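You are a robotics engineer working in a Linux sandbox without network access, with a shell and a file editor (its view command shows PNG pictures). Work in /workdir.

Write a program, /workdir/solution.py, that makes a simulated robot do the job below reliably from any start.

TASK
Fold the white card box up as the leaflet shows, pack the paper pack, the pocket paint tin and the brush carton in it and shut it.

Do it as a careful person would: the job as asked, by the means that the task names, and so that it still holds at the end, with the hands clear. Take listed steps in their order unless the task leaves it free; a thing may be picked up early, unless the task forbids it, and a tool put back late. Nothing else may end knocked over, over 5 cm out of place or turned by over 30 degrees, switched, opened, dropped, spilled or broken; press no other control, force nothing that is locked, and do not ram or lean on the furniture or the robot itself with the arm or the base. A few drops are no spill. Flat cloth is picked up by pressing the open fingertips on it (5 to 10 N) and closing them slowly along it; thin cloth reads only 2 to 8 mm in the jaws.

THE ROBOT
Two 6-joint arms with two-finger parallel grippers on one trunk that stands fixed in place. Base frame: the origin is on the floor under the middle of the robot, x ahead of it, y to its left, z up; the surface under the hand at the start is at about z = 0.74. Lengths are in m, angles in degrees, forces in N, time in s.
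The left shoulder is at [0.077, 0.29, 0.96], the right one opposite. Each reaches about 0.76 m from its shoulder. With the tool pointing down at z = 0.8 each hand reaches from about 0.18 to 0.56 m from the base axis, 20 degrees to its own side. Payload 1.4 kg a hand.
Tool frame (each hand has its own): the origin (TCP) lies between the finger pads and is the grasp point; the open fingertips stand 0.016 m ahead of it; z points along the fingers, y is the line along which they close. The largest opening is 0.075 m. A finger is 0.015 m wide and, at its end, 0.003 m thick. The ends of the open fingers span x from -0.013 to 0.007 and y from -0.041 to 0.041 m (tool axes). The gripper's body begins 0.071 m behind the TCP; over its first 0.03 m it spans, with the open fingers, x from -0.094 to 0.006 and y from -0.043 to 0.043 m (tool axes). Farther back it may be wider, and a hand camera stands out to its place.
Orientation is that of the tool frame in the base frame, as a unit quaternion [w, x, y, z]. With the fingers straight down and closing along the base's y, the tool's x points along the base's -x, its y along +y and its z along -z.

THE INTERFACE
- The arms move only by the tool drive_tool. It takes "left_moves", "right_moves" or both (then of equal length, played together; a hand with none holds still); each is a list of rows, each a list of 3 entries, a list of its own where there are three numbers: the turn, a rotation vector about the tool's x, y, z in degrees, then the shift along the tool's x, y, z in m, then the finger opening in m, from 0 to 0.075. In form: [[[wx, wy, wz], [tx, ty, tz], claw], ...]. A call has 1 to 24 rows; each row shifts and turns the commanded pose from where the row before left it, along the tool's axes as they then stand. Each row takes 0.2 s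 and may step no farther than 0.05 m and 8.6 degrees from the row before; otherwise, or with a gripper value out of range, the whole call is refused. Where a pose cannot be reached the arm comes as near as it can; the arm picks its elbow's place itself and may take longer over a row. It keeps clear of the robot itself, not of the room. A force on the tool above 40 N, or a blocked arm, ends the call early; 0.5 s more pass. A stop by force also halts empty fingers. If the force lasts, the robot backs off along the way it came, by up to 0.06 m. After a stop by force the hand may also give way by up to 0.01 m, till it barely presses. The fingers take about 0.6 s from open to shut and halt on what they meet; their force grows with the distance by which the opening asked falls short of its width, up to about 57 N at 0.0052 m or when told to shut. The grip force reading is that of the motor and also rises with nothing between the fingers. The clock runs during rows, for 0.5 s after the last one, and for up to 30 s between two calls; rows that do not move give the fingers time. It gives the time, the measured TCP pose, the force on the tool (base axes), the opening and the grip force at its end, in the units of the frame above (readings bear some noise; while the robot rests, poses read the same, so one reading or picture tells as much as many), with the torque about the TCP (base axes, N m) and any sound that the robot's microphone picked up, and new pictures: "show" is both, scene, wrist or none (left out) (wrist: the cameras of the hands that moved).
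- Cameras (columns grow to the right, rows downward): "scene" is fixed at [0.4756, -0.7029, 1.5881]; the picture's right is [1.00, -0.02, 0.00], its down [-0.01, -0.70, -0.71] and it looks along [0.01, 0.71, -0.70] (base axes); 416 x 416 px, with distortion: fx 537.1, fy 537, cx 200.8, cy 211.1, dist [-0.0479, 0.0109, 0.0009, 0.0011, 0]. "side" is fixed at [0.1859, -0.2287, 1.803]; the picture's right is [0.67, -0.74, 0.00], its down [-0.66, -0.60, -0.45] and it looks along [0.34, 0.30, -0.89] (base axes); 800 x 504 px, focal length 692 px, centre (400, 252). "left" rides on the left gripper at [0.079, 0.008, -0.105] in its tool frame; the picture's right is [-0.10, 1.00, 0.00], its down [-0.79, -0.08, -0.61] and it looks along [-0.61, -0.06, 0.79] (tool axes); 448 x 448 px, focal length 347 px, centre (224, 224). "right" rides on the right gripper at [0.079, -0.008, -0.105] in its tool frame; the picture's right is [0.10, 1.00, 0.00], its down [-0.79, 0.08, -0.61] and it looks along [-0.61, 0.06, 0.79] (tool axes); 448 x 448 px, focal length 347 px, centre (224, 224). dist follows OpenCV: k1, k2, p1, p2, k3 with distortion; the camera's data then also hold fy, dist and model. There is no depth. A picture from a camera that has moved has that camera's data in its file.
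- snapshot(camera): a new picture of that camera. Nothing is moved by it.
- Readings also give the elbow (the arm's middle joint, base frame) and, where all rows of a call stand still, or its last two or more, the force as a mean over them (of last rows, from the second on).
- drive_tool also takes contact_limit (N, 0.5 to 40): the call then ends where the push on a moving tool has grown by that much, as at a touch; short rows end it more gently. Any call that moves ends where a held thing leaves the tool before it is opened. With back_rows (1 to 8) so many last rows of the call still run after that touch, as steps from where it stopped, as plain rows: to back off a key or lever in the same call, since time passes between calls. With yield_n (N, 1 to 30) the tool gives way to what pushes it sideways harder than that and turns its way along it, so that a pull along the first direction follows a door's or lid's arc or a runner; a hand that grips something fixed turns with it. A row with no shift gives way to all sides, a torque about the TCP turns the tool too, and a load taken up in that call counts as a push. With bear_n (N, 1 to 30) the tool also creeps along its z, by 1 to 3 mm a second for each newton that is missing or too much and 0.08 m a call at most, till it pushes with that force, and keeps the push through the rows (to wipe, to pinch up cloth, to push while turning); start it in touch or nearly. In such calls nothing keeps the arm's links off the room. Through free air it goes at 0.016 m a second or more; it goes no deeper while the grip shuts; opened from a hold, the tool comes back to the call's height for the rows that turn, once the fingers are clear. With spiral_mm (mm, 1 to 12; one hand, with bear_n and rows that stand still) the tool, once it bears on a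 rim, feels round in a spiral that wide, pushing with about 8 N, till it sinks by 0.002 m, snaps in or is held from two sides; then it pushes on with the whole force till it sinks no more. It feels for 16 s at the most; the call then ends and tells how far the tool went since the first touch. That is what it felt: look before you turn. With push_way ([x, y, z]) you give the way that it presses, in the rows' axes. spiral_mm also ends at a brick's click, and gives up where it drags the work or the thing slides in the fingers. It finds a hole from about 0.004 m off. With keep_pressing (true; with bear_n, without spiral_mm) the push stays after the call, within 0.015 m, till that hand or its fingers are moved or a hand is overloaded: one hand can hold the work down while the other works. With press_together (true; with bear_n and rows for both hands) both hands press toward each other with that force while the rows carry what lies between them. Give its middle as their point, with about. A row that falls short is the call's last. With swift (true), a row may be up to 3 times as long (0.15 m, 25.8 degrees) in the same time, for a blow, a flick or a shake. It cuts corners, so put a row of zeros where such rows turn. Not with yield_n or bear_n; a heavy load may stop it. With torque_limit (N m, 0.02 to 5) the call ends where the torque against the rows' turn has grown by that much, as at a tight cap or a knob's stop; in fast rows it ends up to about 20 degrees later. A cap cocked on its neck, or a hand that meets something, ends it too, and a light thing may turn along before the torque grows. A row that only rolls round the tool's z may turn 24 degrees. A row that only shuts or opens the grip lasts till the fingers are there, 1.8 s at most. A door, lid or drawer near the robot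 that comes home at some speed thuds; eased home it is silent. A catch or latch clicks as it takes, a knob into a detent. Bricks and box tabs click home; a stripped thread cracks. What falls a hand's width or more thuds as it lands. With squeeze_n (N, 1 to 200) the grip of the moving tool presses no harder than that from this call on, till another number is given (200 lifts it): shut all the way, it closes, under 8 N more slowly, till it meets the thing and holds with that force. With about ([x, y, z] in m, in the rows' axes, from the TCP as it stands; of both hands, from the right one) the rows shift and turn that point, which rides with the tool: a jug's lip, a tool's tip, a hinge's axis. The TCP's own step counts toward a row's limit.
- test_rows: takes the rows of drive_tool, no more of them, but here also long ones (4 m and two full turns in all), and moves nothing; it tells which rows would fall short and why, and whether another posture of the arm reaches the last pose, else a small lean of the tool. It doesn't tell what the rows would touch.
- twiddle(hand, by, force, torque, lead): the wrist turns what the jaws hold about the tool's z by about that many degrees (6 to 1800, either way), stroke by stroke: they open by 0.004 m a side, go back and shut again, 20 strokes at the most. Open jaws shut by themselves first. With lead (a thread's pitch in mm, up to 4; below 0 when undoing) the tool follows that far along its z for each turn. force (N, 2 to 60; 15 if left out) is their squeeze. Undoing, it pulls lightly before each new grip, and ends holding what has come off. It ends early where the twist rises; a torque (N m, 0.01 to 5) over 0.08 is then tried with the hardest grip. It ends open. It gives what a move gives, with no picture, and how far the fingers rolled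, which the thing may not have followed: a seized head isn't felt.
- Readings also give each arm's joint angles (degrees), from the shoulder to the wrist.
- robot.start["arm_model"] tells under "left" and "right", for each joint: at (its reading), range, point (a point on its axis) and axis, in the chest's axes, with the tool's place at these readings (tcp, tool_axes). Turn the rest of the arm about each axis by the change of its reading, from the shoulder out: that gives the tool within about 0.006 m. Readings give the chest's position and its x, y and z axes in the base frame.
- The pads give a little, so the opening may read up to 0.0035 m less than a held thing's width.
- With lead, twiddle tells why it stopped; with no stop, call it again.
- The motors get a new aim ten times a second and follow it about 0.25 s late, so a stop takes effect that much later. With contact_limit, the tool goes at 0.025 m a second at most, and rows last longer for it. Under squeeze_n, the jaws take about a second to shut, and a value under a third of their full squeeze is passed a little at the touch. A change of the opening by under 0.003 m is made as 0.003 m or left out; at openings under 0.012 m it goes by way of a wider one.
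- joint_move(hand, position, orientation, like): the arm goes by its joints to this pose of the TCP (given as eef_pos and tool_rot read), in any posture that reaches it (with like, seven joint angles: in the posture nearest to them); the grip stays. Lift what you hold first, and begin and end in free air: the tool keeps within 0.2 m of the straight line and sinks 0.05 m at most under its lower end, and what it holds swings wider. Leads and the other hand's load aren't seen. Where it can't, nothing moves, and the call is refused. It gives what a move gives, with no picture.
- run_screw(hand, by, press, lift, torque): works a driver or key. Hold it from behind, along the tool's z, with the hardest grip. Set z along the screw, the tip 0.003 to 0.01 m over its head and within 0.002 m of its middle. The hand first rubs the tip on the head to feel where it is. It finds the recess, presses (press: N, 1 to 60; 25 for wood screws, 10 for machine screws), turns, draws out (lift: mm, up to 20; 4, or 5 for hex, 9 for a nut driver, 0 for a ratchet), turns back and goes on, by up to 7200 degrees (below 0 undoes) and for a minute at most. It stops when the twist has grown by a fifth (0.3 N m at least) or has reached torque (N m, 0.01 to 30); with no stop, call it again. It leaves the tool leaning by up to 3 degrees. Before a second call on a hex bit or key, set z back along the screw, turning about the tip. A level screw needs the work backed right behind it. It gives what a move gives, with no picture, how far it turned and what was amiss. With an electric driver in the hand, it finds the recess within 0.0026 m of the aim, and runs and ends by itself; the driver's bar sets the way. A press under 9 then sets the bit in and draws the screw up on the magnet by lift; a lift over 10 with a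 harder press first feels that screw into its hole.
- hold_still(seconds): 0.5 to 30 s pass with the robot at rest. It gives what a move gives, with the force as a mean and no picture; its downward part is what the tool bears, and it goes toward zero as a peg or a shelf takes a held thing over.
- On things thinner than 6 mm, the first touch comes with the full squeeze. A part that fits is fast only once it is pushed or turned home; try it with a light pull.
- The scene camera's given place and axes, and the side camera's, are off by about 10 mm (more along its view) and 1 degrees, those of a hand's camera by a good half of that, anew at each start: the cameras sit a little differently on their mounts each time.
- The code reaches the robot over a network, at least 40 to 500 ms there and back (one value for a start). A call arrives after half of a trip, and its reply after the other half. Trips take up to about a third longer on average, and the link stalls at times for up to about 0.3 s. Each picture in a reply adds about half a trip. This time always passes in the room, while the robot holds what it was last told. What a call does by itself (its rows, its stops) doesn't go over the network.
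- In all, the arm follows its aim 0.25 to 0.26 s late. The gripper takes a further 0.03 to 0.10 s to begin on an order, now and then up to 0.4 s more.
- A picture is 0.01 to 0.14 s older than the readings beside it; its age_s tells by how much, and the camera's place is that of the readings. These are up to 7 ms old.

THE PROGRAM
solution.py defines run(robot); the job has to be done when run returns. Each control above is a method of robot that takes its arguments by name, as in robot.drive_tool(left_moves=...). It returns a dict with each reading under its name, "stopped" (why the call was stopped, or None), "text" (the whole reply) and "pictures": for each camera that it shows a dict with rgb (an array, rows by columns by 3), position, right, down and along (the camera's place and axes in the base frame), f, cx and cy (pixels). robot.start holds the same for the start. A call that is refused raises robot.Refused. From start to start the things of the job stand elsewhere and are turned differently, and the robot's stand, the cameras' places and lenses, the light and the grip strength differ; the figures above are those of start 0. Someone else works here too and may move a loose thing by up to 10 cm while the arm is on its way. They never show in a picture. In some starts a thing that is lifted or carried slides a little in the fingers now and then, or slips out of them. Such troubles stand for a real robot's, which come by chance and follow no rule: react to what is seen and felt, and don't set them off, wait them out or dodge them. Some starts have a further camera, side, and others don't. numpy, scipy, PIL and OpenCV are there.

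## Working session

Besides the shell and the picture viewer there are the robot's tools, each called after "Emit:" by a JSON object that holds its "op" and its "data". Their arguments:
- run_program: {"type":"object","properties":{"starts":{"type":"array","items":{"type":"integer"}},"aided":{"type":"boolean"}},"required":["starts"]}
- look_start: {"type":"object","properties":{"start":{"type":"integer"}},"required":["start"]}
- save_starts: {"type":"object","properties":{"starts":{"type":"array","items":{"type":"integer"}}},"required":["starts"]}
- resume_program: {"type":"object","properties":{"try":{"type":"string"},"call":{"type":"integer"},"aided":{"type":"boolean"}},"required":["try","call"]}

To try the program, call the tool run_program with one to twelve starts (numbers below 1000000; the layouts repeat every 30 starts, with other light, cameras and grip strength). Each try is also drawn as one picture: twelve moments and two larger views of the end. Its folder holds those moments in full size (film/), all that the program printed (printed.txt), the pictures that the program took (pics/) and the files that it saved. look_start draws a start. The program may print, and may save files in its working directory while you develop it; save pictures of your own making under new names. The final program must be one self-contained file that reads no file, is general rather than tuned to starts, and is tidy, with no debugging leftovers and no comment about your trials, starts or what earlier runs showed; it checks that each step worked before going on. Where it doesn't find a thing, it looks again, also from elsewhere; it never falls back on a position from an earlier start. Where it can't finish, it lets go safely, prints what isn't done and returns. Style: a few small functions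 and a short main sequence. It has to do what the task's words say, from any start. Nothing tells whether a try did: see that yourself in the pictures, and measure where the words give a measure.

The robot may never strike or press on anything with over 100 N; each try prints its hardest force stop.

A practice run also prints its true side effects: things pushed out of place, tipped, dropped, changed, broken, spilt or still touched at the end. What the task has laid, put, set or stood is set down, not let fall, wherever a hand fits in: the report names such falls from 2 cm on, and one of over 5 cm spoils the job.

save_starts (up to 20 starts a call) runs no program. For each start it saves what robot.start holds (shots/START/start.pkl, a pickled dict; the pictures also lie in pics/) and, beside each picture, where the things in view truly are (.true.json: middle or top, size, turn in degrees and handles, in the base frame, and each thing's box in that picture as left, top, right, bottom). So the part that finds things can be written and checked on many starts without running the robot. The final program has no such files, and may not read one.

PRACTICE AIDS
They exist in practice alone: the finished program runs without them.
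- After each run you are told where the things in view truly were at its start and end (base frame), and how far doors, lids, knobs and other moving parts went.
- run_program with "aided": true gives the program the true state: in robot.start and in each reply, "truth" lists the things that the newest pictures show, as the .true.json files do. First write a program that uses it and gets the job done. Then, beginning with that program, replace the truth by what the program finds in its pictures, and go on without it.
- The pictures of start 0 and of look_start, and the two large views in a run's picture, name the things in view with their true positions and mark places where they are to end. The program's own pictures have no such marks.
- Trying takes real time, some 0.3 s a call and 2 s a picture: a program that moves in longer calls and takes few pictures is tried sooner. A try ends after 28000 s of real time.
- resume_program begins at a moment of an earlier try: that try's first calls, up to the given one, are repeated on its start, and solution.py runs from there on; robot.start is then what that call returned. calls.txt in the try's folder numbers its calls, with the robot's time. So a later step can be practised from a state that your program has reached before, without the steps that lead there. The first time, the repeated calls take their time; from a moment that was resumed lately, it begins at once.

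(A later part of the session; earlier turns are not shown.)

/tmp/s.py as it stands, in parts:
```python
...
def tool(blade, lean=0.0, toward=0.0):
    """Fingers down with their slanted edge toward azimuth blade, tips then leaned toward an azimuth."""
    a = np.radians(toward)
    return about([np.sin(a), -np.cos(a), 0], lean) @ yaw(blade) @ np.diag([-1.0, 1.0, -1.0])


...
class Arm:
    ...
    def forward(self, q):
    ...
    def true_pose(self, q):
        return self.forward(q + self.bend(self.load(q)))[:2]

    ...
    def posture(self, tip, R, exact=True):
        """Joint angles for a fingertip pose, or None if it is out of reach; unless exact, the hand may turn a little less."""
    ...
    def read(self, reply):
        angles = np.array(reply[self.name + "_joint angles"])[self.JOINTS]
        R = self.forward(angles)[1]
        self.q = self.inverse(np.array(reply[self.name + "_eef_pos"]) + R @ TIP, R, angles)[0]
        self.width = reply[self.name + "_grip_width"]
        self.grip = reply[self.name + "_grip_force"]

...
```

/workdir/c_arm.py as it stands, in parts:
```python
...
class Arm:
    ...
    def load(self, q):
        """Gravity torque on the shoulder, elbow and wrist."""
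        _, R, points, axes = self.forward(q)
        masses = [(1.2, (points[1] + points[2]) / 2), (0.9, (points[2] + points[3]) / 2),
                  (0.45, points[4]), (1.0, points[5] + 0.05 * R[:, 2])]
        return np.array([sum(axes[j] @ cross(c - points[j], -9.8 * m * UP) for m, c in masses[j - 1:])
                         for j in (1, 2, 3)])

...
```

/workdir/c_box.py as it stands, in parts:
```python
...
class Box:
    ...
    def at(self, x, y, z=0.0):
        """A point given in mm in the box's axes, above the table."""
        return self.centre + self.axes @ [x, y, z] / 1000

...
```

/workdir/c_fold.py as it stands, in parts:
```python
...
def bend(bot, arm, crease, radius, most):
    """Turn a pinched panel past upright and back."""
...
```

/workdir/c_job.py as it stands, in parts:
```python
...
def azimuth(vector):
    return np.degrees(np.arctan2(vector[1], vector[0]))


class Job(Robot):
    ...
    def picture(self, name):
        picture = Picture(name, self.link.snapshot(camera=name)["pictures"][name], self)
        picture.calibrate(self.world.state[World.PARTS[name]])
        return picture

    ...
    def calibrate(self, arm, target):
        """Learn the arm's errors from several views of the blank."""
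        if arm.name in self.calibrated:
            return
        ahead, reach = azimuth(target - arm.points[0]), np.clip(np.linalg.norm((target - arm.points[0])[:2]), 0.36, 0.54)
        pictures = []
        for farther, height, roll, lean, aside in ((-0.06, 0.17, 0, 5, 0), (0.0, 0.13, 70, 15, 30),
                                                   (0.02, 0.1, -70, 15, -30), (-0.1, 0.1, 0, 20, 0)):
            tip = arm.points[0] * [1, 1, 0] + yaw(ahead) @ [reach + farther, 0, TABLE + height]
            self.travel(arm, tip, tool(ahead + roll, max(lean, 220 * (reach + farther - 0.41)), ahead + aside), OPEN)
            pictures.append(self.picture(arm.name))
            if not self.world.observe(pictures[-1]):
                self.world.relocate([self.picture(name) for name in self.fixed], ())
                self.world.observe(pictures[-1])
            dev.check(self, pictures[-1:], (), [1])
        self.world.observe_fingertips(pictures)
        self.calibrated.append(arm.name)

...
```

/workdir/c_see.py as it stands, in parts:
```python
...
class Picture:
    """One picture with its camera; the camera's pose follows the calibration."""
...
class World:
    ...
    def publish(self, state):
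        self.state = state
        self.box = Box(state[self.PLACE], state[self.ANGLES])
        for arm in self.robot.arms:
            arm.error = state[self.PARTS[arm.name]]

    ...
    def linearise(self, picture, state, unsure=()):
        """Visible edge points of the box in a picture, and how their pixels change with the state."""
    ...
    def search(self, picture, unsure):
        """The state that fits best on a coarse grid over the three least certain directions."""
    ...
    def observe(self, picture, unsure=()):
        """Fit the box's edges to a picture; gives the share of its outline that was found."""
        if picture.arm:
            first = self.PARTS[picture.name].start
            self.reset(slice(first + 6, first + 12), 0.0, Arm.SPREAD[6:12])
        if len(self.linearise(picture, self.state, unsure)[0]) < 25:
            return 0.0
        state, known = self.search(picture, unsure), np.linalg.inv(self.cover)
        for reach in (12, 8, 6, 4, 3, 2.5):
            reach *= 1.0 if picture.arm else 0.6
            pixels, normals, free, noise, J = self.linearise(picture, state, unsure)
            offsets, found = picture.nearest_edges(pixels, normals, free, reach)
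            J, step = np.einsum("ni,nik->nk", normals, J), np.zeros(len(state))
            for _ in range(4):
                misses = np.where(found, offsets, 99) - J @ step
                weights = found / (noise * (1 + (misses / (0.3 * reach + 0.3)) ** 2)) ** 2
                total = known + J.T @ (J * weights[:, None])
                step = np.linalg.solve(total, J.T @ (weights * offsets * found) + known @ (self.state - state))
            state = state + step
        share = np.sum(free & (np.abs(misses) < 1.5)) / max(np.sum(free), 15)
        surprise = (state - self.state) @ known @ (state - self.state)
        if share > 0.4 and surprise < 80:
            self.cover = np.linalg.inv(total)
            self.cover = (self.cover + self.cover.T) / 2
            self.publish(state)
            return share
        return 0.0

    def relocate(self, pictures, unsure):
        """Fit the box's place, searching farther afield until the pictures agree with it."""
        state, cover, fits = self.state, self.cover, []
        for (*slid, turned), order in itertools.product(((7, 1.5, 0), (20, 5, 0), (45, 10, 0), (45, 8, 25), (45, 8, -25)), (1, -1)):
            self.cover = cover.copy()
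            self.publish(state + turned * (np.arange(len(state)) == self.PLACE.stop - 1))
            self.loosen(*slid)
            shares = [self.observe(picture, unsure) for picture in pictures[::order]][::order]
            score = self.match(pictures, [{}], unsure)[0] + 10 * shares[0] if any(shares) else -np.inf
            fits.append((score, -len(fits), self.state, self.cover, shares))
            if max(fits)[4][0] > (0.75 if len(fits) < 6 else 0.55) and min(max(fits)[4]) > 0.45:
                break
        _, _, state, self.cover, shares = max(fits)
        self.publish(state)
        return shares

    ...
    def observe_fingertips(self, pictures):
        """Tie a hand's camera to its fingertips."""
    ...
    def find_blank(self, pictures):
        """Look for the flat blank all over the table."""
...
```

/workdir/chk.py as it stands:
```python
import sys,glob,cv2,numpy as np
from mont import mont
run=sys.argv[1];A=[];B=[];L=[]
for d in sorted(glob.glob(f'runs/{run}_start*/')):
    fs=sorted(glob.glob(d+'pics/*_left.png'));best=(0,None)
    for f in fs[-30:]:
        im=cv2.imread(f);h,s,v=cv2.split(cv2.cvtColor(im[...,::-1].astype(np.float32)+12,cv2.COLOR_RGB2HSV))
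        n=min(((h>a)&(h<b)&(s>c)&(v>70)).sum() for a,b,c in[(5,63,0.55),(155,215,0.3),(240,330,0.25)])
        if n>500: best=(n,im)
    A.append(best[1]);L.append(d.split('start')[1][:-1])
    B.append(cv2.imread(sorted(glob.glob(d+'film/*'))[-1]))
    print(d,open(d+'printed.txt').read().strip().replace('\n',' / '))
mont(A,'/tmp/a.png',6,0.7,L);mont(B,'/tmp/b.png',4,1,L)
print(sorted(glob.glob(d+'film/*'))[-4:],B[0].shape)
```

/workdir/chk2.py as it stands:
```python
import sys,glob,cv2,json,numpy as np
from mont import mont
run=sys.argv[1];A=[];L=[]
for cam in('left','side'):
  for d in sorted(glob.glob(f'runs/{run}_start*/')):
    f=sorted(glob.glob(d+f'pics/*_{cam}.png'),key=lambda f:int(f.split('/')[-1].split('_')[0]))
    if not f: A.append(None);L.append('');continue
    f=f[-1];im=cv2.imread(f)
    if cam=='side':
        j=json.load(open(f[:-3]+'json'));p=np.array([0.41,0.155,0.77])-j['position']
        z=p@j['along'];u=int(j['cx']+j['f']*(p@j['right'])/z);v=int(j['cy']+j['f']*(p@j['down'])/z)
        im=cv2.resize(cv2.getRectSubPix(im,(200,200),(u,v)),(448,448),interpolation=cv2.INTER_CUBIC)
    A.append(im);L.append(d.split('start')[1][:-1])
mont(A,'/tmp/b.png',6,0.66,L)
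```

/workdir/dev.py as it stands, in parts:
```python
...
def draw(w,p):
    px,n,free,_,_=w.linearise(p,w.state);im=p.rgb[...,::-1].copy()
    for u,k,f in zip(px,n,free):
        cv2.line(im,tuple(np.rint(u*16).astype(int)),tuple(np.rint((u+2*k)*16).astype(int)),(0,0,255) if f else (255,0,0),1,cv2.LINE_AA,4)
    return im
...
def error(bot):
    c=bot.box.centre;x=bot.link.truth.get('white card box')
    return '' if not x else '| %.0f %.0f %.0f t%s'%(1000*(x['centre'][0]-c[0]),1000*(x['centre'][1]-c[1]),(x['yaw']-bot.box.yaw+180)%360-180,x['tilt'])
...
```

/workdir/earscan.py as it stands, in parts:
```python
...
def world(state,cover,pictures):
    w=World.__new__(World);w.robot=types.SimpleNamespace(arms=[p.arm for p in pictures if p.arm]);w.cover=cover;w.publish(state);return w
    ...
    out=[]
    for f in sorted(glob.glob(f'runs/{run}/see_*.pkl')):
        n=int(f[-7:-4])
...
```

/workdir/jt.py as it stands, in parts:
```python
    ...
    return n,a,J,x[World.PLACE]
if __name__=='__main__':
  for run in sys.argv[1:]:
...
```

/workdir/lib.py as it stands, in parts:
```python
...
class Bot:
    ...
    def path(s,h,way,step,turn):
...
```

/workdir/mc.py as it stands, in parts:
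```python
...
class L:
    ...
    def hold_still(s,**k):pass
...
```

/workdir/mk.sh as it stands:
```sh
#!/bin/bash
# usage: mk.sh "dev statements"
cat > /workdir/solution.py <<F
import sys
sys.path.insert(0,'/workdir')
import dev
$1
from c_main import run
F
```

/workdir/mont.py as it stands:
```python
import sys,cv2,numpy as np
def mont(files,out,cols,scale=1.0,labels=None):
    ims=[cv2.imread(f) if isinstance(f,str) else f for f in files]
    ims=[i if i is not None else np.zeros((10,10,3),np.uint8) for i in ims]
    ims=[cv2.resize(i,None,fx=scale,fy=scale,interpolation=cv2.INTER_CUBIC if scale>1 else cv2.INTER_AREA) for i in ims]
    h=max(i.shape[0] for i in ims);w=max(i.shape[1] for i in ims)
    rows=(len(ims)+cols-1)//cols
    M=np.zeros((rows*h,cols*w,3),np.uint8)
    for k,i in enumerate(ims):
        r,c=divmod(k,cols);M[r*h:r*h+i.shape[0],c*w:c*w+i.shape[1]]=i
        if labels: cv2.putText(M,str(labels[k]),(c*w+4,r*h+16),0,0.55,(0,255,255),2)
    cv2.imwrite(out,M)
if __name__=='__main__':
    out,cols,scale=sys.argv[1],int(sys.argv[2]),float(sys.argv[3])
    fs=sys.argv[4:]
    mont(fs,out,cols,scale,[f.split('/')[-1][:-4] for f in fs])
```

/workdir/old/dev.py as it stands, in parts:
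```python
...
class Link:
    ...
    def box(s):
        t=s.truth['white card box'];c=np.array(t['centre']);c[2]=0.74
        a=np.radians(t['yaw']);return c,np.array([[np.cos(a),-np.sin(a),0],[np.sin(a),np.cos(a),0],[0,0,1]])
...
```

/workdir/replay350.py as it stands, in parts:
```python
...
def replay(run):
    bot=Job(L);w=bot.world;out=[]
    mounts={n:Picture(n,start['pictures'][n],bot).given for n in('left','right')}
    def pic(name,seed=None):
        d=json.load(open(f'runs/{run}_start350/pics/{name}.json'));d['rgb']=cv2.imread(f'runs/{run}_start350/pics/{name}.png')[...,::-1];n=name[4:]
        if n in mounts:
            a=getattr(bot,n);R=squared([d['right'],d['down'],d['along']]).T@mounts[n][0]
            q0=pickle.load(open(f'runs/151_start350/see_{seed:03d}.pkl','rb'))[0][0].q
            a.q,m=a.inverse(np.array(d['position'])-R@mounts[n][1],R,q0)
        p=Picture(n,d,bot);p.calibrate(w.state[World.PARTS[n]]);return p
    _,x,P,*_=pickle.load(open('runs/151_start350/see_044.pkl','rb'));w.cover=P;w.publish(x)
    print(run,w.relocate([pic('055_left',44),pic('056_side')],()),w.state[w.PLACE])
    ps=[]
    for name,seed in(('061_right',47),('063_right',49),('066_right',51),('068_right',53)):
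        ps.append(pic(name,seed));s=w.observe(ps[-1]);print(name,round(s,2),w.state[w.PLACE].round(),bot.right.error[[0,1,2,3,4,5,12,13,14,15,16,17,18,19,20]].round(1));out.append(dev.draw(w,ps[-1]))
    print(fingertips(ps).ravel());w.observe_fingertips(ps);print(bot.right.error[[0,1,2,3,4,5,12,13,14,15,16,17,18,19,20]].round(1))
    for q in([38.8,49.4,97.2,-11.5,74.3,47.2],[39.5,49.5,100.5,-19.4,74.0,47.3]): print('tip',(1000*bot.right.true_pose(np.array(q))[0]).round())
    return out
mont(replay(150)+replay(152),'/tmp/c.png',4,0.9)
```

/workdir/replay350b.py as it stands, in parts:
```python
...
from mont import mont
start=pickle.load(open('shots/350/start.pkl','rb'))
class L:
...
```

Emit:
{"op": "resume_program", "data": {"try": "150_start350", "call": 137}}

```text
start 350: the program ran to its end; ended at 274 s after 0 calls; force stops 0; side effects: none; picture: runs/157_start350/film.png
truly, at the start (base frame, m): white card box middle [0.508, 0.093, 0.741], turned 24.0 degrees; paper pack middle [0.612, -0.276, 0.748], turned -148.0 degrees; white card box inside top [0.508, 0.094, 0.743], turned 24.0 degrees; pocket paint tin middle [0.476, -0.137, 0.749], turned 144.0 degrees; brush carton middle [0.649, -0.147, 0.748], turned 102.0 degrees; white card box left back ear middle [0.366, 0.14, 0.741], turned to 0.0 degrees (shut 90.0, open 0.0); white card box left side middle [0.406, 0.048, 0.741], turned to 0.0 degrees (shut 90.0, open 0.0); white card box left lid wing middle [0.335, 0.236, 0.741], turned to 0.0 degrees (shut 90.0, open 0.0); white card box back wall middle [0.467, 0.186, 0.741], turned to -0.0 degrees (shut 90.0, open 0.0); white card box left front ear middle [0.448, -0.046, 0.741], turned to -0.0 degrees (shut 90.0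, open 0.0); white card box lid middle [0.429, 0.274, 0.741], turned to -0.0 degrees (shut 90.0, open 0.0); white card box front wall middle [0.549, -0.001, 0.741], turned to -0.0 degrees (shut 90.0, open 0.0); white card box wall top middle [0.561, -0.027, 0.741], turned to -0.0 degrees (shut 90.0, open 0.0); white card box lid flap middle [0.391, 0.358, 0.741], turned to 0.0 degrees (shut 90.0, open 0.0); white card box inner wall middle [0.572, -0.052, 0.741], turned to -0.0 degrees (shut 90.0, open 0.0); white card box right back ear middle [0.57, 0.23, 0.741], turned to 0.0 degrees (shut 90.0, open 0.0)
truly, at the end (base frame, m): white card box middle [0.414, 0.195, 0.742], turned 0.0 degrees; paper pack middle [0.612, -0.276, 0.748], turned -148.0 degrees; white card box inside top [0.414, 0.197, 0.743], turned 0.0 degrees; pocket paint tin middle [0.476, -0.137, 0.749], turned 144.0 degrees; brush carton middle [0.649, -0.147, 0.748], turned 102.0 degrees; white card box left side middle [0.323, 0.195, 0.766], turned to 78.9 degrees (shut 90.0, open 0.0); white card box left back ear middle [0.322, 0.296, 0.766], turned to -0.5 degrees (shut 90.0, open 0.0); white card box back wall middle [0.414, 0.297, 0.742], turned to 0.0 degrees (shut 90.0, open 0.0); white card box right side middle [0.505, 0.195, 0.766], turned to 80.2 degrees (shut 90.0, open 0.0); white card box left front ear middle [0.323, 0.092, 0.766], turned to -0.4 degrees (shut 90.0, open 0.0); white card box front wall middle [0.414, 0.093, 0.742], turned to 0.0 degrees (shut 90.0, open 0.0); white card box right back ear middle [0.504, 0.297, 0.766], turned to 0.2 degrees (shut 90.0, open 0.0); white card box wall top middle [0.414, 0.065, 0.742], turned to -0.0 degrees (shut 90.0, open 0.0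); white card box lid middle [0.414, 0.393, 0.742], turned to -0.0 degrees (shut 90.0, open 0.0); white card box right front ear middle [0.505, 0.093, 0.766], turned to 0.2 degrees (shut 90.0, open 0.0); white card box left lid wing middle [0.313, 0.396, 0.742], turned to 0.0 degrees (shut 90.0, open 0.0)
truly, parts that move: white card box left back ear turns from 90 (shut) to 0 (open) degrees: 0 at the start, -0.5 to 0 on the way, -0.5 at the end; white card box left side turns from 90 (shut) to 0 (open) degrees: 0 at the start, 0 to 78.9 on the way, 78.9 at the end; white card box left lid wing turns from 90 (shut) to 0 (open) degrees: 0 at the start, 0 to 0 on the way, 0 at the end; white card box back wall turns from 90 (shut) to 0 (open) degrees: -0 at the start, -0 to -0 on the way, 0 at the end; white card box left front ear turns from 90 (shut) to 0 (open) degrees: -0 at the start, -0.4 to -0 on the way, -0.4 at the end; white card box lid turns from 90 (shut) to 0 (open) degrees: -0 at the start, -0 to -0 on the way, -0 at the end; white card box front wall turns from 90 (shut) to 0 (open) degrees: -0 at the start, -0 to -0 on the way, 0 at the end; white card box wall top turns from 90 (shut) to 0 (open) degrees: -0 at the start, -0 to -0 on the way, -0 at the end
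```

```bash
cd /workdir && grep -E "^(right|left)_(eef|joint)" runs/157_start350/probe.txt; python3 - <<'E'
import pickle,sys,numpy as np
sys.path.insert(0,'/workdir');import dev
from c_main import *
A,*_=pickle.load(open('/workdir/runs/151_start350/state_147.pkl','rb'));print(A[1]['q'],A[1]['aim'])
E
grep -vE "^(left|chest)" runs/153_start350/probe.txt | cut -c1-220; grep -E "^left_(eef|joint)" runs/153_start350/probe.txt runs/154_start350/probe.txt; sed -n '/    def give(self/,/    def move(self/p' c_arm.py
```

```text
[-48.015  -4.581 107.212  66.869  91.097   1.285] [-48.034  -4.943 107.291  66.434  92.255   2.445]
time: 287.5
right_eef_pos: [0.4354, 0.0999, 0.7798]
right_tool_rot: [0.191, 0.015, 0.917, 0.351]
right_ft_force: [2.7, 3.1, 14.2]
right_wrist_torque: [0.16, 0.06, 0.0]
right_grip_width: 0.0
right_grip_force: 39.2
right_joint angles: [38.8, 49.4, 0.0, 97.2, -11.5, 74.3, 47.2]
right_elbow: [0.2321, -0.162, 1.132]
right joints allow a turn about the tool's z of: [70.0, -170.0]
runs/153_start350/probe.txt:left_eef_pos: [0.3277, 0.3149, 0.8313]
runs/153_start350/probe.txt:left_joint angles: [-12.5, 9.6, 0.0, 130.2, 39.1, 90.0, 80.1]
runs/154_start350/probe.txt:left_eef_pos: [0.3277, 0.317, 0.8312]
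runs/154_start350/probe.txt:left_joint angles: [-12.9, 9.9, 0.0, 129.9, 39.5, 90.0, 79.8]
    def give(self, q):
        """Degrees that each joint gives per unit of force and torque that the fingertips exert."""
        tip, _, points, axes = self.forward(q)
        return np.degrees(np.c_[cross(axes, tip - points), axes] / self.STIFFNESS[:, None])

    def compliance(self):
        """Metres that the fingertips give per newton."""
        tip, _, points, axes = self.forward(self.q)
        levers = cross(axes, tip - points)
        return levers.T @ (levers / self.STIFFNESS[:, None])

    def row(self, q, opening, push):
        """The next row toward joint angles q; each joint is led by its friction lag and by what it gives."""
        self.heading = np.where(np.abs(q - self.aim) > 0.04, np.sign(q - self.aim), self.heading)
        lag = self.LAG + [0, self.DRAG * abs(self.load(q)[0]), 0, 0, 0, 0]
        self.sent = np.clip(q + lag * self.heading + self.give(q) @ push, self.low + 0.3, self.high - 0.3)
        p1, R1 = self.forward(self.sent)[:2]
        p, R = self.command
        twist, shift = np.degrees(rotvec(R.T @ R1)), R.T @ (p1 - R1 @ TIP - p + R @ TIP)
        twist *= min(1.0, 8.5 / (np.linalg.norm(twist) + 1e-9))
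        shift *= min(1.0, 0.049 / (np.linalg.norm(shift) + 1e-9))
        R1 = R @ turn(np.radians(twist))
        self.command = (p - R @ TIP + R @ shift + R1 @ TIP, R1)
        self.aim, self.opening, self.push = q, float(np.clip(opening, 0.0, OPEN)), push
        return [twist.tolist(), shift.tolist(), self.opening]


def eased(q0, track):
    """The track with its last rows slowed down, so that the arm does not overshoot."""
    q1 = track[-1][0]
    q0 = track[-2][0] if len(track) > 1 else q0
    size = np.abs(q1 - q0).max()
    shares = [0.6, 0.9] if size > 2.0 else [0.75] if size > 0.8 else []
    return track[:-1] + [(q0 + share * (q1 - q0), *track[-1][1:]) for share in shares] + track[-1:]


class Robot:
    """Both arms, moved by the true poses of their fingertips."""

    def __init__(self, link):
        self.link = link
        self.left, self.right = Arm(link.start, "left"), Arm(link.start, "right")
        self.arms = (self.left, self.right)
        self.reply, self.clicks = link.start, 0

    def take(self, reply):
        self.reply = reply
        self.clicks += "".join(re.findall(r"heard:.*", reply["text"])).count("click")
        for arm in self.arms:
            arm.read(reply)
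        dev.joints(self)

    def play(self, tracks, holding=False, **options):
        """Send the tracks; False if the robot stopped or held an arm back. Card may slip out unless holding."""
        first, count = 0, max(map(len, tracks.values()))
        while first < count:
            last = min(first + 24, count)
            rows = {arm.name + "_moves": [arm.row(*track[min(k, len(track) - 1)]) for k in range(first, last)]
                    for arm, track in tracks.items()}
            self.take(self.link.drive_tool(**rows, **options))
            stop, first = self.reply["stopped"] or "", last
            if not stop and "out of reach" not in self.reply["text"]:
                continue
            for arm in self.arms if stop else tracks:
                arm.adrift = True
                if stop:
                    arm.command, arm.heading = arm.forward(arm.q)[:2], np.zeros(6)
            pressing = {arm: [(arm.aim, arm.opening, arm.push)] * 3 for arm in self.arms
                        if arm not in tracks and arm.push.any()}
            if "left the tool" in stop and not holding:
                done = last - len(next(iter(rows.values()))) + int(re.search(r"row (\d+)", stop)[1])
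                rest = {arm: [track[min(done, len(track)) - 1]] * 2 + track[done:] for arm, track in tracks.items()}
                return self.play({**rest, **pressing}, **options)
            for arm in tracks:
                arm.aim, arm.push = arm.q, FREE
            if stop and pressing:
                self.play(pressing)
            return False
        return True

    def follow(self, paths, step=0.03, swing=6.0, **options):
        return self.play({arm: eased(arm.aim, arm.track(path, step, swing)) for arm, path in paths.items()}, **options)

    def move(self, arm, tip=None, R=None, opening=None, push=None, **options):
```

```bash
cd /workdir && cat > solution.py <<'E'
def run(robot):
    print(robot.hold_still(seconds=0.5)['right_joint angles'])
E
```

```text
(no output)
```

Emit:
{"op": "resume_program", "data": {"try": "150_start350", "call": 141}}

```text
start 350: the program ran to its end; ended at 287 s after 1 calls; force stops 0; side effects: none; picture: runs/158_start350/film.png
truly, at the start (base frame, m): white card box middle [0.508, 0.093, 0.741], turned 24.0 degrees; paper pack middle [0.612, -0.276, 0.748], turned -148.0 degrees; white card box inside top [0.508, 0.094, 0.743], turned 24.0 degrees; pocket paint tin middle [0.476, -0.137, 0.749], turned 144.0 degrees; brush carton middle [0.649, -0.147, 0.748], turned 102.0 degrees; white card box left back ear middle [0.366, 0.14, 0.741], turned to 0.0 degrees (shut 90.0, open 0.0); white card box left side middle [0.406, 0.048, 0.741], turned to 0.0 degrees (shut 90.0, open 0.0); white card box left lid wing middle [0.335, 0.236, 0.741], turned to 0.0 degrees (shut 90.0, open 0.0); white card box back wall middle [0.467, 0.186, 0.741], turned to -0.0 degrees (shut 90.0, open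 0.0); white card box left front ear middle [0.448, -0.046, 0.741], turned to -0.0 degrees (shut 90.0, open 0.0); white card box lid middle [0.429, 0.274, 0.741], turned to -0.0 degrees (shut 90.0, open 0.0); white card box front wall middle [0.549, -0.001, 0.741], turned to -0.0 degrees (shut 90.0, open 0.0); white card box wall top middle [0.561, -0.027, 0.741], turned to -0.0 degrees (shut 90.0, open 0.0); white card box lid flap middle [0.391, 0.358, 0.741], turned to 0.0 degrees (shut 90.0, open 0.0); white card box inner wall middle [0.572, -0.052, 0.741], turned to -0.0 degrees (shut 90.0, open 0.0); white card box right back ear middle [0.57, 0.23, 0.741], turned to 0.0 degrees (shut 90.0, open 0.0)
truly, at the end (base frame, m): white card box middle [0.414, 0.195, 0.742], turned 0.0 degrees; paper pack middle [0.612, -0.276, 0.748], turned -148.0 degrees; white card box inside top [0.414, 0.197, 0.743], turned 0.0 degrees; pocket paint tin middle [0.476, -0.137, 0.749], turned 144.0 degrees; brush carton middle [0.649, -0.147, 0.748], turned 102.0 degrees; white card box right front ear middle [0.505, 0.093, 0.766], turned to 0.2 degrees (shut 90.0, open 0.0); white card box wall top middle [0.414, 0.065, 0.742], turned to -0.0 degrees (shut 90.0, open 0.0); white card box front wall middle [0.414, 0.093, 0.742], turned to 0.0 degrees (shut 90.0, open 0.0); white card box left back ear middle [0.322, 0.296, 0.766], turned to -0.5 degrees (shut 90.0, open 0.0); white card box inner wall middle [0.414, 0.037, 0.742], turned to 0.0 degrees (shut 90.0, open 0.0); white card box left lid wing middle [0.313, 0.396, 0.742], turned to 0.0 degrees (shut 90.0, open 0.0); white card box back wall middle [0.414, 0.297, 0.742], turned to 0.0 degrees (shut 90.0, open 0.0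); white card box right side middle [0.505, 0.195, 0.766], turned to 80.2 degrees (shut 90.0, open 0.0); white card box left front ear middle [0.323, 0.092, 0.766], turned to -0.4 degrees (shut 90.0, open 0.0); white card box left side middle [0.323, 0.195, 0.766], turned to 78.9 degrees (shut 90.0, open 0.0); white card box lid middle [0.414, 0.393, 0.742], turned to -0.0 degrees (shut 90.0, open 0.0)
truly, parts that move: white card box left back ear turns from 90 (shut) to 0 (open) degrees: 0 at the start, -0.5 to 0 on the way, -0.5 at the end; white card box left side turns from 90 (shut) to 0 (open) degrees: 0 at the start, 0 to 78.9 on the way, 78.9 at the end; white card box left lid wing turns from 90 (shut) to 0 (open) degrees: 0 at the start, 0 to 0 on the way, 0 at the end; white card box back wall turns from 90 (shut) to 0 (open) degrees: -0 at the start, -0 to -0 on the way, 0 at the end; white card box left front ear turns from 90 (shut) to 0 (open) degrees: -0 at the start, -0.4 to -0 on the way, -0.4 at the end; white card box lid turns from 90 (shut) to 0 (open) degrees: -0 at the start, -0 to -0 on the way, -0 at the end; white card box front wall turns from 90 (shut) to 0 (open) degrees: -0 at the start, -0 to -0 on the way, 0 at the end; white card box wall top turns from 90 (shut) to 0 (open) degrees: -0 at the start, -0 to -0 on the way, -0 at the end
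[38.5, 46.3, 0.0, 97.5, -14.2, 73.7, 46.6]
```

```bash
cd /workdir && cat > replay350c.py <<'E'
s=open('replay350.py').read()
exec(s[:s.index("    _,x,P")]+'''
    return bot,w,pic
''')
HOV=np.array([38.5,46.3,97.5,-14.2,73.7,46.6])
def go(drift,shake,seed):
    rng=np.random.default_rng(seed);Arm.SPREAD[6:12]=drift*np.array([0.12,0.12,0.15,0.25,0.25,0.25])
    bot,w,pic=replay(150)
    _,x,P,*_=pickle.load(open('runs/151_start350/see_044.pkl','rb'));w.cover=P;w.publish(x+shake*np.linalg.cholesky(P)@rng.normal(size=len(x)))
    w.relocate([pic('055_left',44),pic('056_side')],());ps=[];S=[];D=[]
    for name,k in(('061_right',47),('063_right',49),('066_right',51),('068_right',53)):
        ps.append(pic(name,k));ps[-1].q=ps[-1].q+shake*0.05*rng.normal(size=6);S.append(w.observe(ps[-1]));D.append(bot.right.error[6:12].round(1))
    w.observe_fingertips(ps);p,R=bot.right.true_pose(HOV)
    print(drift,np.round(S,2),bot.right.error[[0,1,2,3,4,5,12,13,14]].round(1),'hover',(1000*(p-bot.box.at(40,-105,14.8))).round(),np.degrees(np.arccos(-R[2,2])).round(1),'touch z',(1000*(bot.right.true_pose(np.array([39.5,49.5,100.5,-19.4,74.0,47.3]))[0][2]-0.7428)).round(1))
    if drift==6: print(np.array(D),[p.q.round() for p in ps])
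for seed in range(6): go(1,0.7*(seed>0),seed)
for d in(2,3,6): go(d,0,0)
E
python3 replay350c.py
```

```text
1 [1.   0.99 0.83 0.88] [-2.5  4.1 -1.9 10.3 -2.3 -2.7 -0.1 -0.1 -0.2] hover [-3. -1. 10.] 43.3 touch z -11.7
1 [0.62 0.48 0.52 0.41] [-1.2  3.9  1.2  1.2  0.1 -2.9  0.   0.1  0.4] hover [-17.   0.  -8.] 45.0 touch z -27.9
1 [0.55 0.51 0.53 0.51] [-0.9  4.2  0.9  1.7  0.3 -2.3 -0.   0.1  0.3] hover [-16.   1.  -7.] 44.9 touch z -26.9
1 [0.51 0.51 0.56 0.64] [-1.4  3.8 -0.   4.6 -0.5 -2.   0.  -0.   0.5] hover [-11.   2.  -6.] 43.4 touch z -26.6
1 [1.   0.99 0.85 0.95] [-2.5  4.2 -2.3 10.3 -2.5 -2.7 -0.1 -0.1 -0.1] hover [-3. -2. 10.] 43.3 touch z -12.0
1 [1.   0.98 0.81 0.93] [-2.3  4.3 -1.9 10.4 -2.4 -3.  -0.1 -0.2 -0.2] hover [-3. -2.  8.] 43.2 touch z -13.5
2 [1.   0.99 0.86 1.  ] [-2.6  3.2 -1.3  9.4 -2.4 -2.7 -0.1 -0.1  0.1] hover [-2. -3.  8.] 43.5 touch z -13.3
3 [1.   0.99 0.86 1.  ] [-2.5  2.6 -1.   8.7 -2.3 -2.6 -0.  -0.1  0.3] hover [-2. -4.  7.] 43.5 touch z -14.7
6 [1.   0.99 0.86 1.  ] [-2.3  1.8 -0.7  7.5 -2.  -2.2  0.1 -0.1  0.4] hover [-2. -4.  5.] 43.6 touch z -16.1
[[-0.3  0.1  0.5  2.6 -0.9 -0.9]
 [-1.   0.5  0.2  1.4 -0.5 -1.4]
 [ 0.1  0.2 -0.1 -0.3  0.2 -1.2]
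 [-0.7  1.2 -0.6  0.6 -0.6 -0.9]] [array([46., 44., 55., 73., 90.,  0.]), array([ 47.,  37.,  70.,  47.,  80., -66.]), array([ 47.,  40.,  73.,  37., 103.,  70.]), array([ 48.,  23., 101.,  29.,  90.,   3.])]
```

```bash
cd /workdir && sed -n '/    def search(self/,/    def observe(self/p' c_see.py && cat > replay350d.py <<'E'
s=open('replay350.py').read()
exec(s[:s.index("    _,x,P")]+'''
    return bot,w,pic
''')
V=(('061_right',47),('063_right',49),('066_right',51),('068_right',53))
for run in(150,151,152):
    bot,w,pic=replay(run);print(run,*[pic(*v).q.round(1) for v in V[1:]])
for seed in (0,1,2,3):
    rng=np.random.default_rng(seed);bot,w,pic=replay(150);arm=bot.right
    _,x,P,*_=pickle.load(open('runs/151_start350/see_044.pkl','rb'));w.cover=P;w.publish(x+0.7*(seed>0)*np.linalg.cholesky(P)@rng.normal(size=len(x)))
    w.relocate([pic('055_left',44),pic('056_side')],());target=bot.box.at(0,-130);Q=[];S=[]
    ahead, reach = azimuth(target - arm.points[0]), np.clip(np.linalg.norm((target - arm.points[0])[:2]), 0.36, 0.54)
    for v,(farther,height,roll,lean,aside) in zip(V,((0.0, 0.13, 70, 15, 30),(0.02, 0.1, -70, 15, -30), (-0.1, 0.1, 0, 20, 0))):
        p=pic(*v);p.q=p.q+0.035*(seed>0)*rng.normal(size=6);S.append(w.observe(p))
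        tip = arm.points[0] * [1, 1, 0] + yaw(ahead) @ [reach + farther, 0, TABLE + height]
        Q.append(arm.posture(tip, tool(ahead + roll, max(lean, 220 * (reach + farther - 0.41)), ahead + aside),exact=False).round(1))
    print('aim',*Q,np.round(S,2))
E
python3 replay350d.py
```

```text
    def search(self, picture, unsure):
        """The state that fits best on a coarse grid over the three least certain directions."""
        pixels, normals, free, _, J = (part[::2] for part in self.linearise(picture, self.state, unsure))
        root = np.linalg.cholesky(self.cover)
        _, sizes, ways = np.linalg.svd(J.reshape(-1, len(root)) @ root / np.sqrt(len(pixels)), full_matrices=False)
        if sizes[0] < 2:
            return self.state
        pitch = max(2.0, np.prod(sizes[:3]) ** (1 / 3) / 3.5)
        grid = np.stack(np.meshgrid(*[np.arange(-int(3 * size / pitch), int(3 * size / pitch) + 1) * pitch / size
                                      for size in sizes[:3]]), axis=-1).reshape(-1, 3)
        grid = grid[np.sum(grid ** 2, axis=1) < 10]
        moves = root @ ways[:3].T
        match = -np.sum(lookup(picture.gradient(0.7 * pitch), pixels + np.einsum("nik,gk->gni", J @ moves, grid))
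                        * normals, axis=-1)
        score = np.where(free, match * np.abs(match), 0.4 * match ** 2).sum(1) - 0.5 * np.sum(grid ** 2, axis=1)
        return self.state + moves @ grid[np.argmax(score)]

    def observe(self, picture, unsure=()):
150 [ 46.9  37.3  69.6  47.2  79.8 -66.3] [ 47.2  39.7  73.4  36.7 102.8  69.7] [ 48.1  22.6 100.7  29.3  90.5   2.9]
151 [ 47.9  40.2  69.8  41.4  81.6 -65.6] [ 48.1  40.   76.7  30.1 104.6  68.9] [ 48.9  23.5 103.4  23.6  91.5   2.7]
152 [ 47.6  40.5  69.1  41.7  81.5 -65.8] [ 47.9  40.   76.1  30.2 105.3  69. ] [ 48.7  23.9 102.6  24.   91.6   2.7]
aim [ 48.   39.7  69.8  41.5  82.1 -65.7] [ 47.2  40.2  75.7  31.  104.5  68.9] [ 48.   23.1 103.3  23.6  91.5   2.5] [1.   0.99 0.83]
aim [ 46.9  36.4  68.9  48.6  80.8 -65.7] [ 46.1  39.1  71.7  39.2 102.5  69.5] [47.1 22.5 99.  32.  89.2  3.1] [0.62 0.48 0.52]
aim [ 46.2  37.4  69.1  46.7  79.2 -68.3] [ 46.2  39.9  71.9  38.5 102.1  68.5] [47.  22.8 98.9 31.5 89.2  1.8] [0.55 0.51 0.53]
aim [ 45.9  36.3  69.9  46.2  79.7 -69.1] [ 46.1  39.1  73.7  37.  101.9  68.1] [ 47.   21.3 101.9  28.6  89.6   1.2] [0.51 0.51 0.56]
```

```bash
cd /workdir && grep -n "def lookup" -A 6 c_see.py && python3 - <<'E'
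s=open('/workdir/c_see.py').read()
s=s.replace('''    def search(self, picture, unsure):
        """The state that fits best on a coarse grid over the three least certain directions."""''','''    def search(self, picture, unsure, span):
        """The state that fits best on a coarse grid, out to so many deviations, over the three least certain directions."""''')
s=s.replace("np.arange(-int(3 * size / pitch), int(3 * size / pitch) + 1)","np.arange(-int(span * size / pitch), int(span * size / pitch) + 1)")
s=s.replace("np.sum(grid ** 2, axis=1) < 10]","np.sum(grid ** 2, axis=1) < span ** 2 + 1]")
s=s.replace("def observe(self, picture, unsure=()):","def observe(self, picture, unsure=(), span=3):").replace("self.search(picture, unsure), np","self.search(picture, unsure, span), np")
open('/workdir/c_see.py','w').write(s)
E
cat > reg_cal.py <<'E'
import sys,glob,pickle,json,cv2,time,numpy as np
from multiprocessing import Pool
import dev
from c_main import *
cv2.setNumThreads(1)
start=pickle.load(open('shots/350/start.pkl','rb'))
class L: Refused=KeyError
L.start=start
def one(d):
    try:
        S=[]
        for f in sorted(glob.glob(d+'see_*.pkl')):
            S.append(pickle.load(open(f,'rb')))
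            if sum(s[0][0].name=='right' for s in S)==4: break
        k=[s[0][0].name for s in S].index('right');bot=Job(L);w=bot.world;out=[]
        for a in bot.arms: a.q=a.posture(np.array(PARK[a.name]),tool(azimuth(PARK[a.name]-a.points[0])))
        bot.left.q[0]=100*bot.left.axes[0,2];ps=[]
        for n in('side','scene'):
            f=sorted(glob.glob(d+f'pics/*_{n}.png'))[1];j=json.load(open(f[:-3]+'json'));j['rgb']=cv2.imread(f)[...,::-1];ps.append(Picture(n,j,bot))
        w.find_blank(ps)
        for name,x,P,V in(('left',w.state,w.cover,S[:4]),('right',S[k-1][1],S[k-1][2],S[k:k+4])):
            r=[]
            for span in(3,5):
                w.cover=P.copy();w.publish(x.copy());t=time.process_time()
                sh=[w.observe(v[0][0],(),span) for v in V];p=V[-1][0][0];e=w.state[w.PARTS[name]]
                r.append((np.round(sh,2),p.arm.forward(p.q+p.arm.bend(p.load,e))[0]-w.box.centre,time.process_time()-t))
            out.append((d[5:-1],name,r[0][0],r[1][0],1000*np.linalg.norm(r[0][1]-r[1][1]),r[1][2]))
        return out
    except Exception as e: print(d,repr(e));return []
if __name__=='__main__':
    D=[f[:-11] for f in sorted(glob.glob('runs/1[2345]*_start*/see_010.pkl'))]
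    R=sum(Pool(4).map(one,D),[]);print(len(R),'max time',max(r[5] for r in R))
    for r in R:
        if r[4]>1 or min(r[3])<0.75 or min(r[2])<0.75: print(*r[:4],'%.1f'%r[4])
    print(np.percentile([np.mean(r[3]) for r in R],[0,2,10,50]))
E
OMP_NUM_THREADS=1 OPENBLAS_NUM_THREADS=1 timeout 560 python3 reg_cal.py | head -40; sed -e 's/S.append(w.observe(ps\[-1\]))/S.append(w.observe(ps[-1],(),5))/' -e 's/range(6): go/range(10): go/' -e '/^for d in/d' replay350c.py > replay350e.py; python3 replay350e.py | cut -c1-130
```

```text
122:def lookup(image, pixels):
123-    size = np.array(image.shape[1::-1])
124-    cells = np.clip(np.rint(pixels).astype(int), 0, size - 1)
125-    return image[cells[..., 1], cells[..., 0]] * np.all((pixels >= 0) & (pixels < size), axis=-1)[..., None]
126-
127-
128-def fingertips(pictures):
144 max time 1.1442200560000018
136_start290 right [1.   1.   0.72 0.72] [1.   1.   0.71 0.72] 0.0
[0.857 0.979 0.992 0.998]
1 [1.   0.99 0.83 0.88] [-2.5  4.1 -1.9 10.3 -2.3 -2.7 -0.1 -0.1 -0.2] hover [-3. -1. 10.] 43.3 touch z -11.7
1 [0.62 0.48 0.52 0.41] [-1.2  3.9  1.2  1.2  0.1 -2.9  0.   0.1  0.4] hover [-17.   0.  -8.] 45.0 touch z -27.9
1 [0.55 0.52 0.53 0.52] [-0.9  4.2  0.9  1.7  0.3 -2.3 -0.   0.1  0.3] hover [-16.   1.  -7.] 44.9 touch z -26.9
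1 [0.51 0.51 0.56 0.64] [-1.4  3.8 -0.   4.6 -0.5 -2.   0.  -0.   0.5] hover [-11.   2.  -6.] 43.4 touch z -26.6
1 [1.   0.99 0.86 0.95] [-2.5  4.2 -2.3 10.3 -2.5 -2.7 -0.1 -0.1 -0.1] hover [-3. -2. 10.] 43.3 touch z -12.0
1 [1.   0.98 0.81 0.93] [-2.3  4.3 -1.9 10.4 -2.4 -3.  -0.1 -0.2 -0.2] hover [-3. -2.  8.] 43.2 touch z -13.5
1 [0.56 0.48 0.53 0.47] [-1.4  4.   0.9  1.6 -0.1 -3.  -0.   0.2 -0. ] hover [-15.   1.  -5.] 45.4 touch z -24.8
1 [1.   0.99 0.86 0.95] [-2.7  3.9 -2.2 10.3 -2.4 -2.7 -0.1  0.  -0.5] hover [-2. -1. 12.] 43.7 touch z -9.6
1 [1.   0.98 0.85 0.85] [-2.4  3.3 -1.5  9.8 -2.4 -2.7 -0.  -0.2  0.2] hover [-4. -3.  8.] 43.0 touch z -13.3
1 [1.   0.99 0.84 0.9 ] [-2.4  3.7 -0.2 10.  -2.4 -2.6 -0.1 -0.4 -0.1] hover [-3. -1. 10.] 43.4 touch z -11.7
```

```bash
cd /workdir && cat > replay350f.py <<'E'
s=open('replay350.py').read()
exec(s[:s.index("    _,x,P")]+'''
    return bot,w,pic
''')
out=[]
for seed in (1,3):
    rng=np.random.default_rng(seed);bot,w,pic=replay(150);arm=bot.right
    _,x,P,*_=pickle.load(open('runs/151_start350/see_044.pkl','rb'));w.cover=P;w.publish(x+0.7*(seed>0)*np.linalg.cholesky(P)@rng.normal(size=len(x)))
    print(w.relocate([pic('055_left',44),pic('056_side')],()),w.state[w.PLACE],bot.box['left side'])
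    p=pic('061_right',47);p.q=p.q+0.035*rng.normal(size=6);x0,P0=w.state,w.cover.copy()
    print('prior',arm.error.round(1))
    w.publish(w.search(p,(),3));out.append(dev.draw(w,p));w.publish(x0)
    print(w.observe(p));out.append(dev.draw(w,p))
mont(out,'/tmp/c.png',4,1,['search','fit']*2)
E
python3 replay350f.py
```

```text
[np.float64(1.0), np.float64(0.9479392624728851)] [413.387 194.171   0.085] 48.943302225401126
prior [-0.2  1.4  1.1 -3.8 -2.6 -0.2 -0.   0.   0.   0.4 -0.2 -0.1  0.2  0.1  0.2 -0.2 -0.7  0.1  0.3 -3.9 -2.2]
0.6216216216216216
[np.float64(1.0), np.float64(0.9458874458874459)] [409.582 191.572  -0.056] 48.563188039879016
prior [ 1.3  0.6 -0.5 -0.3  0.8  2.  -0.  -0.   0.1 -0.2 -0.1  0.2  0.   0.   0.2 -1.2  0.4 -0.4 -5.3  0.9  2.2]
0.5089820359281437
```

View /tmp/c.png

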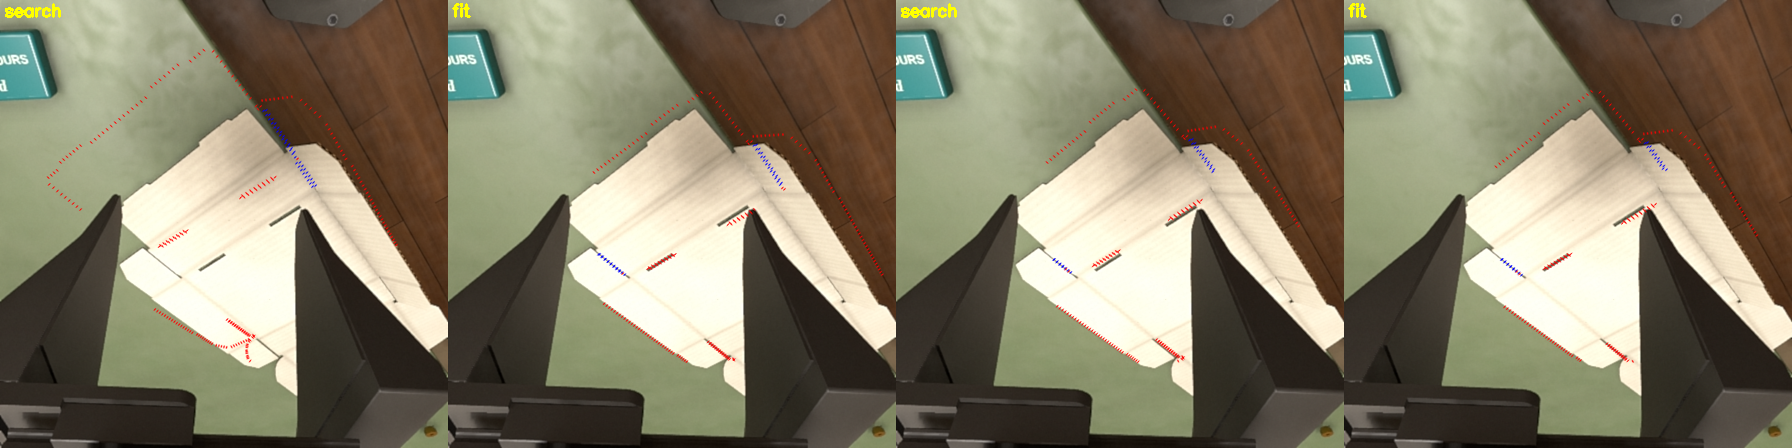

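```bash
cd /workdir && python3 - <<'E'
s=open('/workdir/c_see.py').read()
s=s.replace('''    def search(self, picture, unsure, span):
        """The state that fits best on a coarse grid, out to so many deviations, over the three least certain directions."""
        pixels, normals, free, _, J = (part[::2] for part in self.linearise(picture, self.state, unsure))''','''    def search(self, picture, state, unsure):
        """The state that fits best on a coarse grid over the three least certain directions."""
        pixels, normals, free, _, J = (part[::2] for part in self.linearise(picture, state, unsure))''')
s=s.replace("np.arange(-int(span * size / pitch), int(span * size / pitch) + 1)","np.arange(-int(3 * size / pitch), int(3 * size / pitch) + 1)")
s=s.replace("np.sum(grid ** 2, axis=1) < span ** 2 + 1]","np.sum(grid ** 2, axis=1) < 10]")
s=s.replace("        if sizes[0] < 2:\n            return self.state\n","        if sizes[0] < 2:\n            return state\n").replace("return self.state + moves @ grid","return state + moves @ grid")
s=s.replace("def observe(self, picture, unsure=(), span=3):","def observe(self, picture, unsure=(), guess=0.0):").replace("self.search(picture, unsure, span), np","self.search(picture, self.state + guess, unsure), np")
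s=s.replace("if len(self.linearise(picture, self.state, unsure)[0]) < 25:","if len(self.linearise(picture, self.state + guess, unsure)[0]) < 25:")
s=s.replace('''    def relocate(self, pictures, unsure):''','''    def observe_arm(self, picture):
        """Fit an arm's errors to its camera's picture, from further guesses of height and pitch while the fit is poor."""
        state, cover, fits = self.state, self.cover, []
        shoulder, wrist = np.eye(len(state))[self.PARTS[picture.name]][[1, 3]]
        for lower, steeper in itertools.product((0, 3, -3), (0, 6, -6)):
            self.cover = cover.copy()
            self.publish(state)
            share = self.observe(picture, guess=lower * (shoulder - wrist) + steeper * wrist)
            fits.append((share, -len(fits), self.state, self.cover))
            if share > 0.9:
                break
        share, _, state, self.cover = max(fits)
        self.publish(state)
        return share

    def relocate(self, pictures, unsure):''')
open('/workdir/c_see.py','w').write(s)
s=open('/workdir/c_job.py').read()
assert s.count("self.world.observe(pictures[-1])")==2
open('/workdir/c_job.py','w').write(s.replace("self.world.observe(pictures[-1])","self.world.observe_arm(pictures[-1])"))
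s=open('/workdir/reg_cal.py').read()
a=s.index("            r=[]\n");b=s.index("        return out")
s=s[:a]+'''            rng=np.random.default_rng(len(d)+int(d[-4:-1]))
            for shake in(0,1.2,1.2):
                x1=x.copy();x1[w.PARTS[name]]+=shake*Arm.SPREAD*rng.normal(size=21);r=[]
                for fn in(w.observe,w.observe_arm):
                    w.cover=P.copy();w.publish(x1.copy());t=time.process_time()
                    sh=[fn(v[0][0]) for v in V];p=V[-1][0][0];e=w.state[w.PARTS[name]]
                    r.append((np.round(sh,2),p.arm.forward(p.q+p.arm.bend(p.load,e))[0]-w.box.centre,time.process_time()-t))
                out.append((d[5:-1],name,r[0][0],r[1][0],1000*np.linalg.norm(r[0][1]-r[1][1]),r[1][2],shake))
'''+s[b:s.index("    for r in R:")]+'''    for r in R:
        if r[6]==0 and r[4]>0.5 or np.mean(r[3])<0.8: print(*r[:4],'%.1f'%r[4],r[6])
    for k in(0,1.2): print(k,sum(r[6]==k for r in R),'bad old',sum(r[6]==k and np.mean(r[2])<0.8 for r in R),'bad new',sum(r[6]==k and np.mean(r[3])<0.8 for r in R))
'''
open('/workdir/reg_cal.py','w').write(s)
E
sed -e 's/S.append(w.observe(ps\[-1\]))/S.append(w.observe_arm(ps[-1]))/' -e 's/range(6): go/range(8): go/' -e '/^for d in/d' replay350c.py > replay350e.py; python3 replay350e.py | cut -c1-130; OMP_NUM_THREADS=1 OPENBLAS_NUM_THREADS=1 timeout 540 python3 reg_cal.py | tail -25
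```

```text
1 [1.   0.99 0.83 0.88] [-2.5  4.1 -1.9 10.3 -2.3 -2.7 -0.1 -0.1 -0.2] hover [-3. -1. 10.] 43.3 touch z -11.7
1 [0.95 0.99 0.74 0.81] [-2.5  3.5 -1.5  9.7 -2.3 -2.8 -0.1 -0.1  0.1] hover [-5. -2.  9.] 43.1 touch z -12.5
1 [1.   0.99 0.83 0.87] [-2.4  3.9 -1.7 10.1 -2.2 -2.3 -0.1 -0.1 -0.1] hover [-3. -1. 10.] 43.2 touch z -11.7
1 [1.   0.98 0.76 0.88] [-2.3  4.  -1.8 10.2 -2.1 -2.2 -0.1 -0.1 -0.1] hover [-3. -0.  9.] 43.0 touch z -12.6
1 [1.   0.99 0.86 0.95] [-2.5  4.2 -2.3 10.3 -2.5 -2.7 -0.1 -0.1 -0.1] hover [-3. -2. 10.] 43.3 touch z -12.0
1 [1.   0.98 0.81 0.93] [-2.3  4.3 -1.9 10.4 -2.4 -3.  -0.1 -0.2 -0.2] hover [-3. -2.  8.] 43.2 touch z -13.5
1 [1.   0.99 0.84 0.94] [-2.8  4.  -1.9 10.2 -2.5 -2.9 -0.1  0.  -0.4] hover [-1. -1. 12.] 43.7 touch z -9.4
1 [1.   0.99 0.86 0.95] [-2.7  3.9 -2.2 10.3 -2.4 -2.7 -0.1  0.  -0.5] hover [-2. -1. 12.] 43.7 touch z -9.6
432 max time 1.6868337630000099
0 144 bad old 0 bad new 0
1.2 288 bad old 14 bad new 0
```

```bash
cd /workdir && ./mk.sh "dev.SPOIL=['pin']" && python3 chk.py 150 >/dev/null && python3 chk2.py 150 && python3 - <<'E'
import cv2,numpy as np
a=cv2.imread('/tmp/a.png');b=cv2.imread('/tmp/b.png');b=b[b.shape[0]//2:]
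cv2.imwrite('/tmp/c.png',np.vstack([cv2.resize(x,(1260,420),interpolation=cv2.INTER_AREA) for x in(a,b)]))
E
```

```text
(no output)
```

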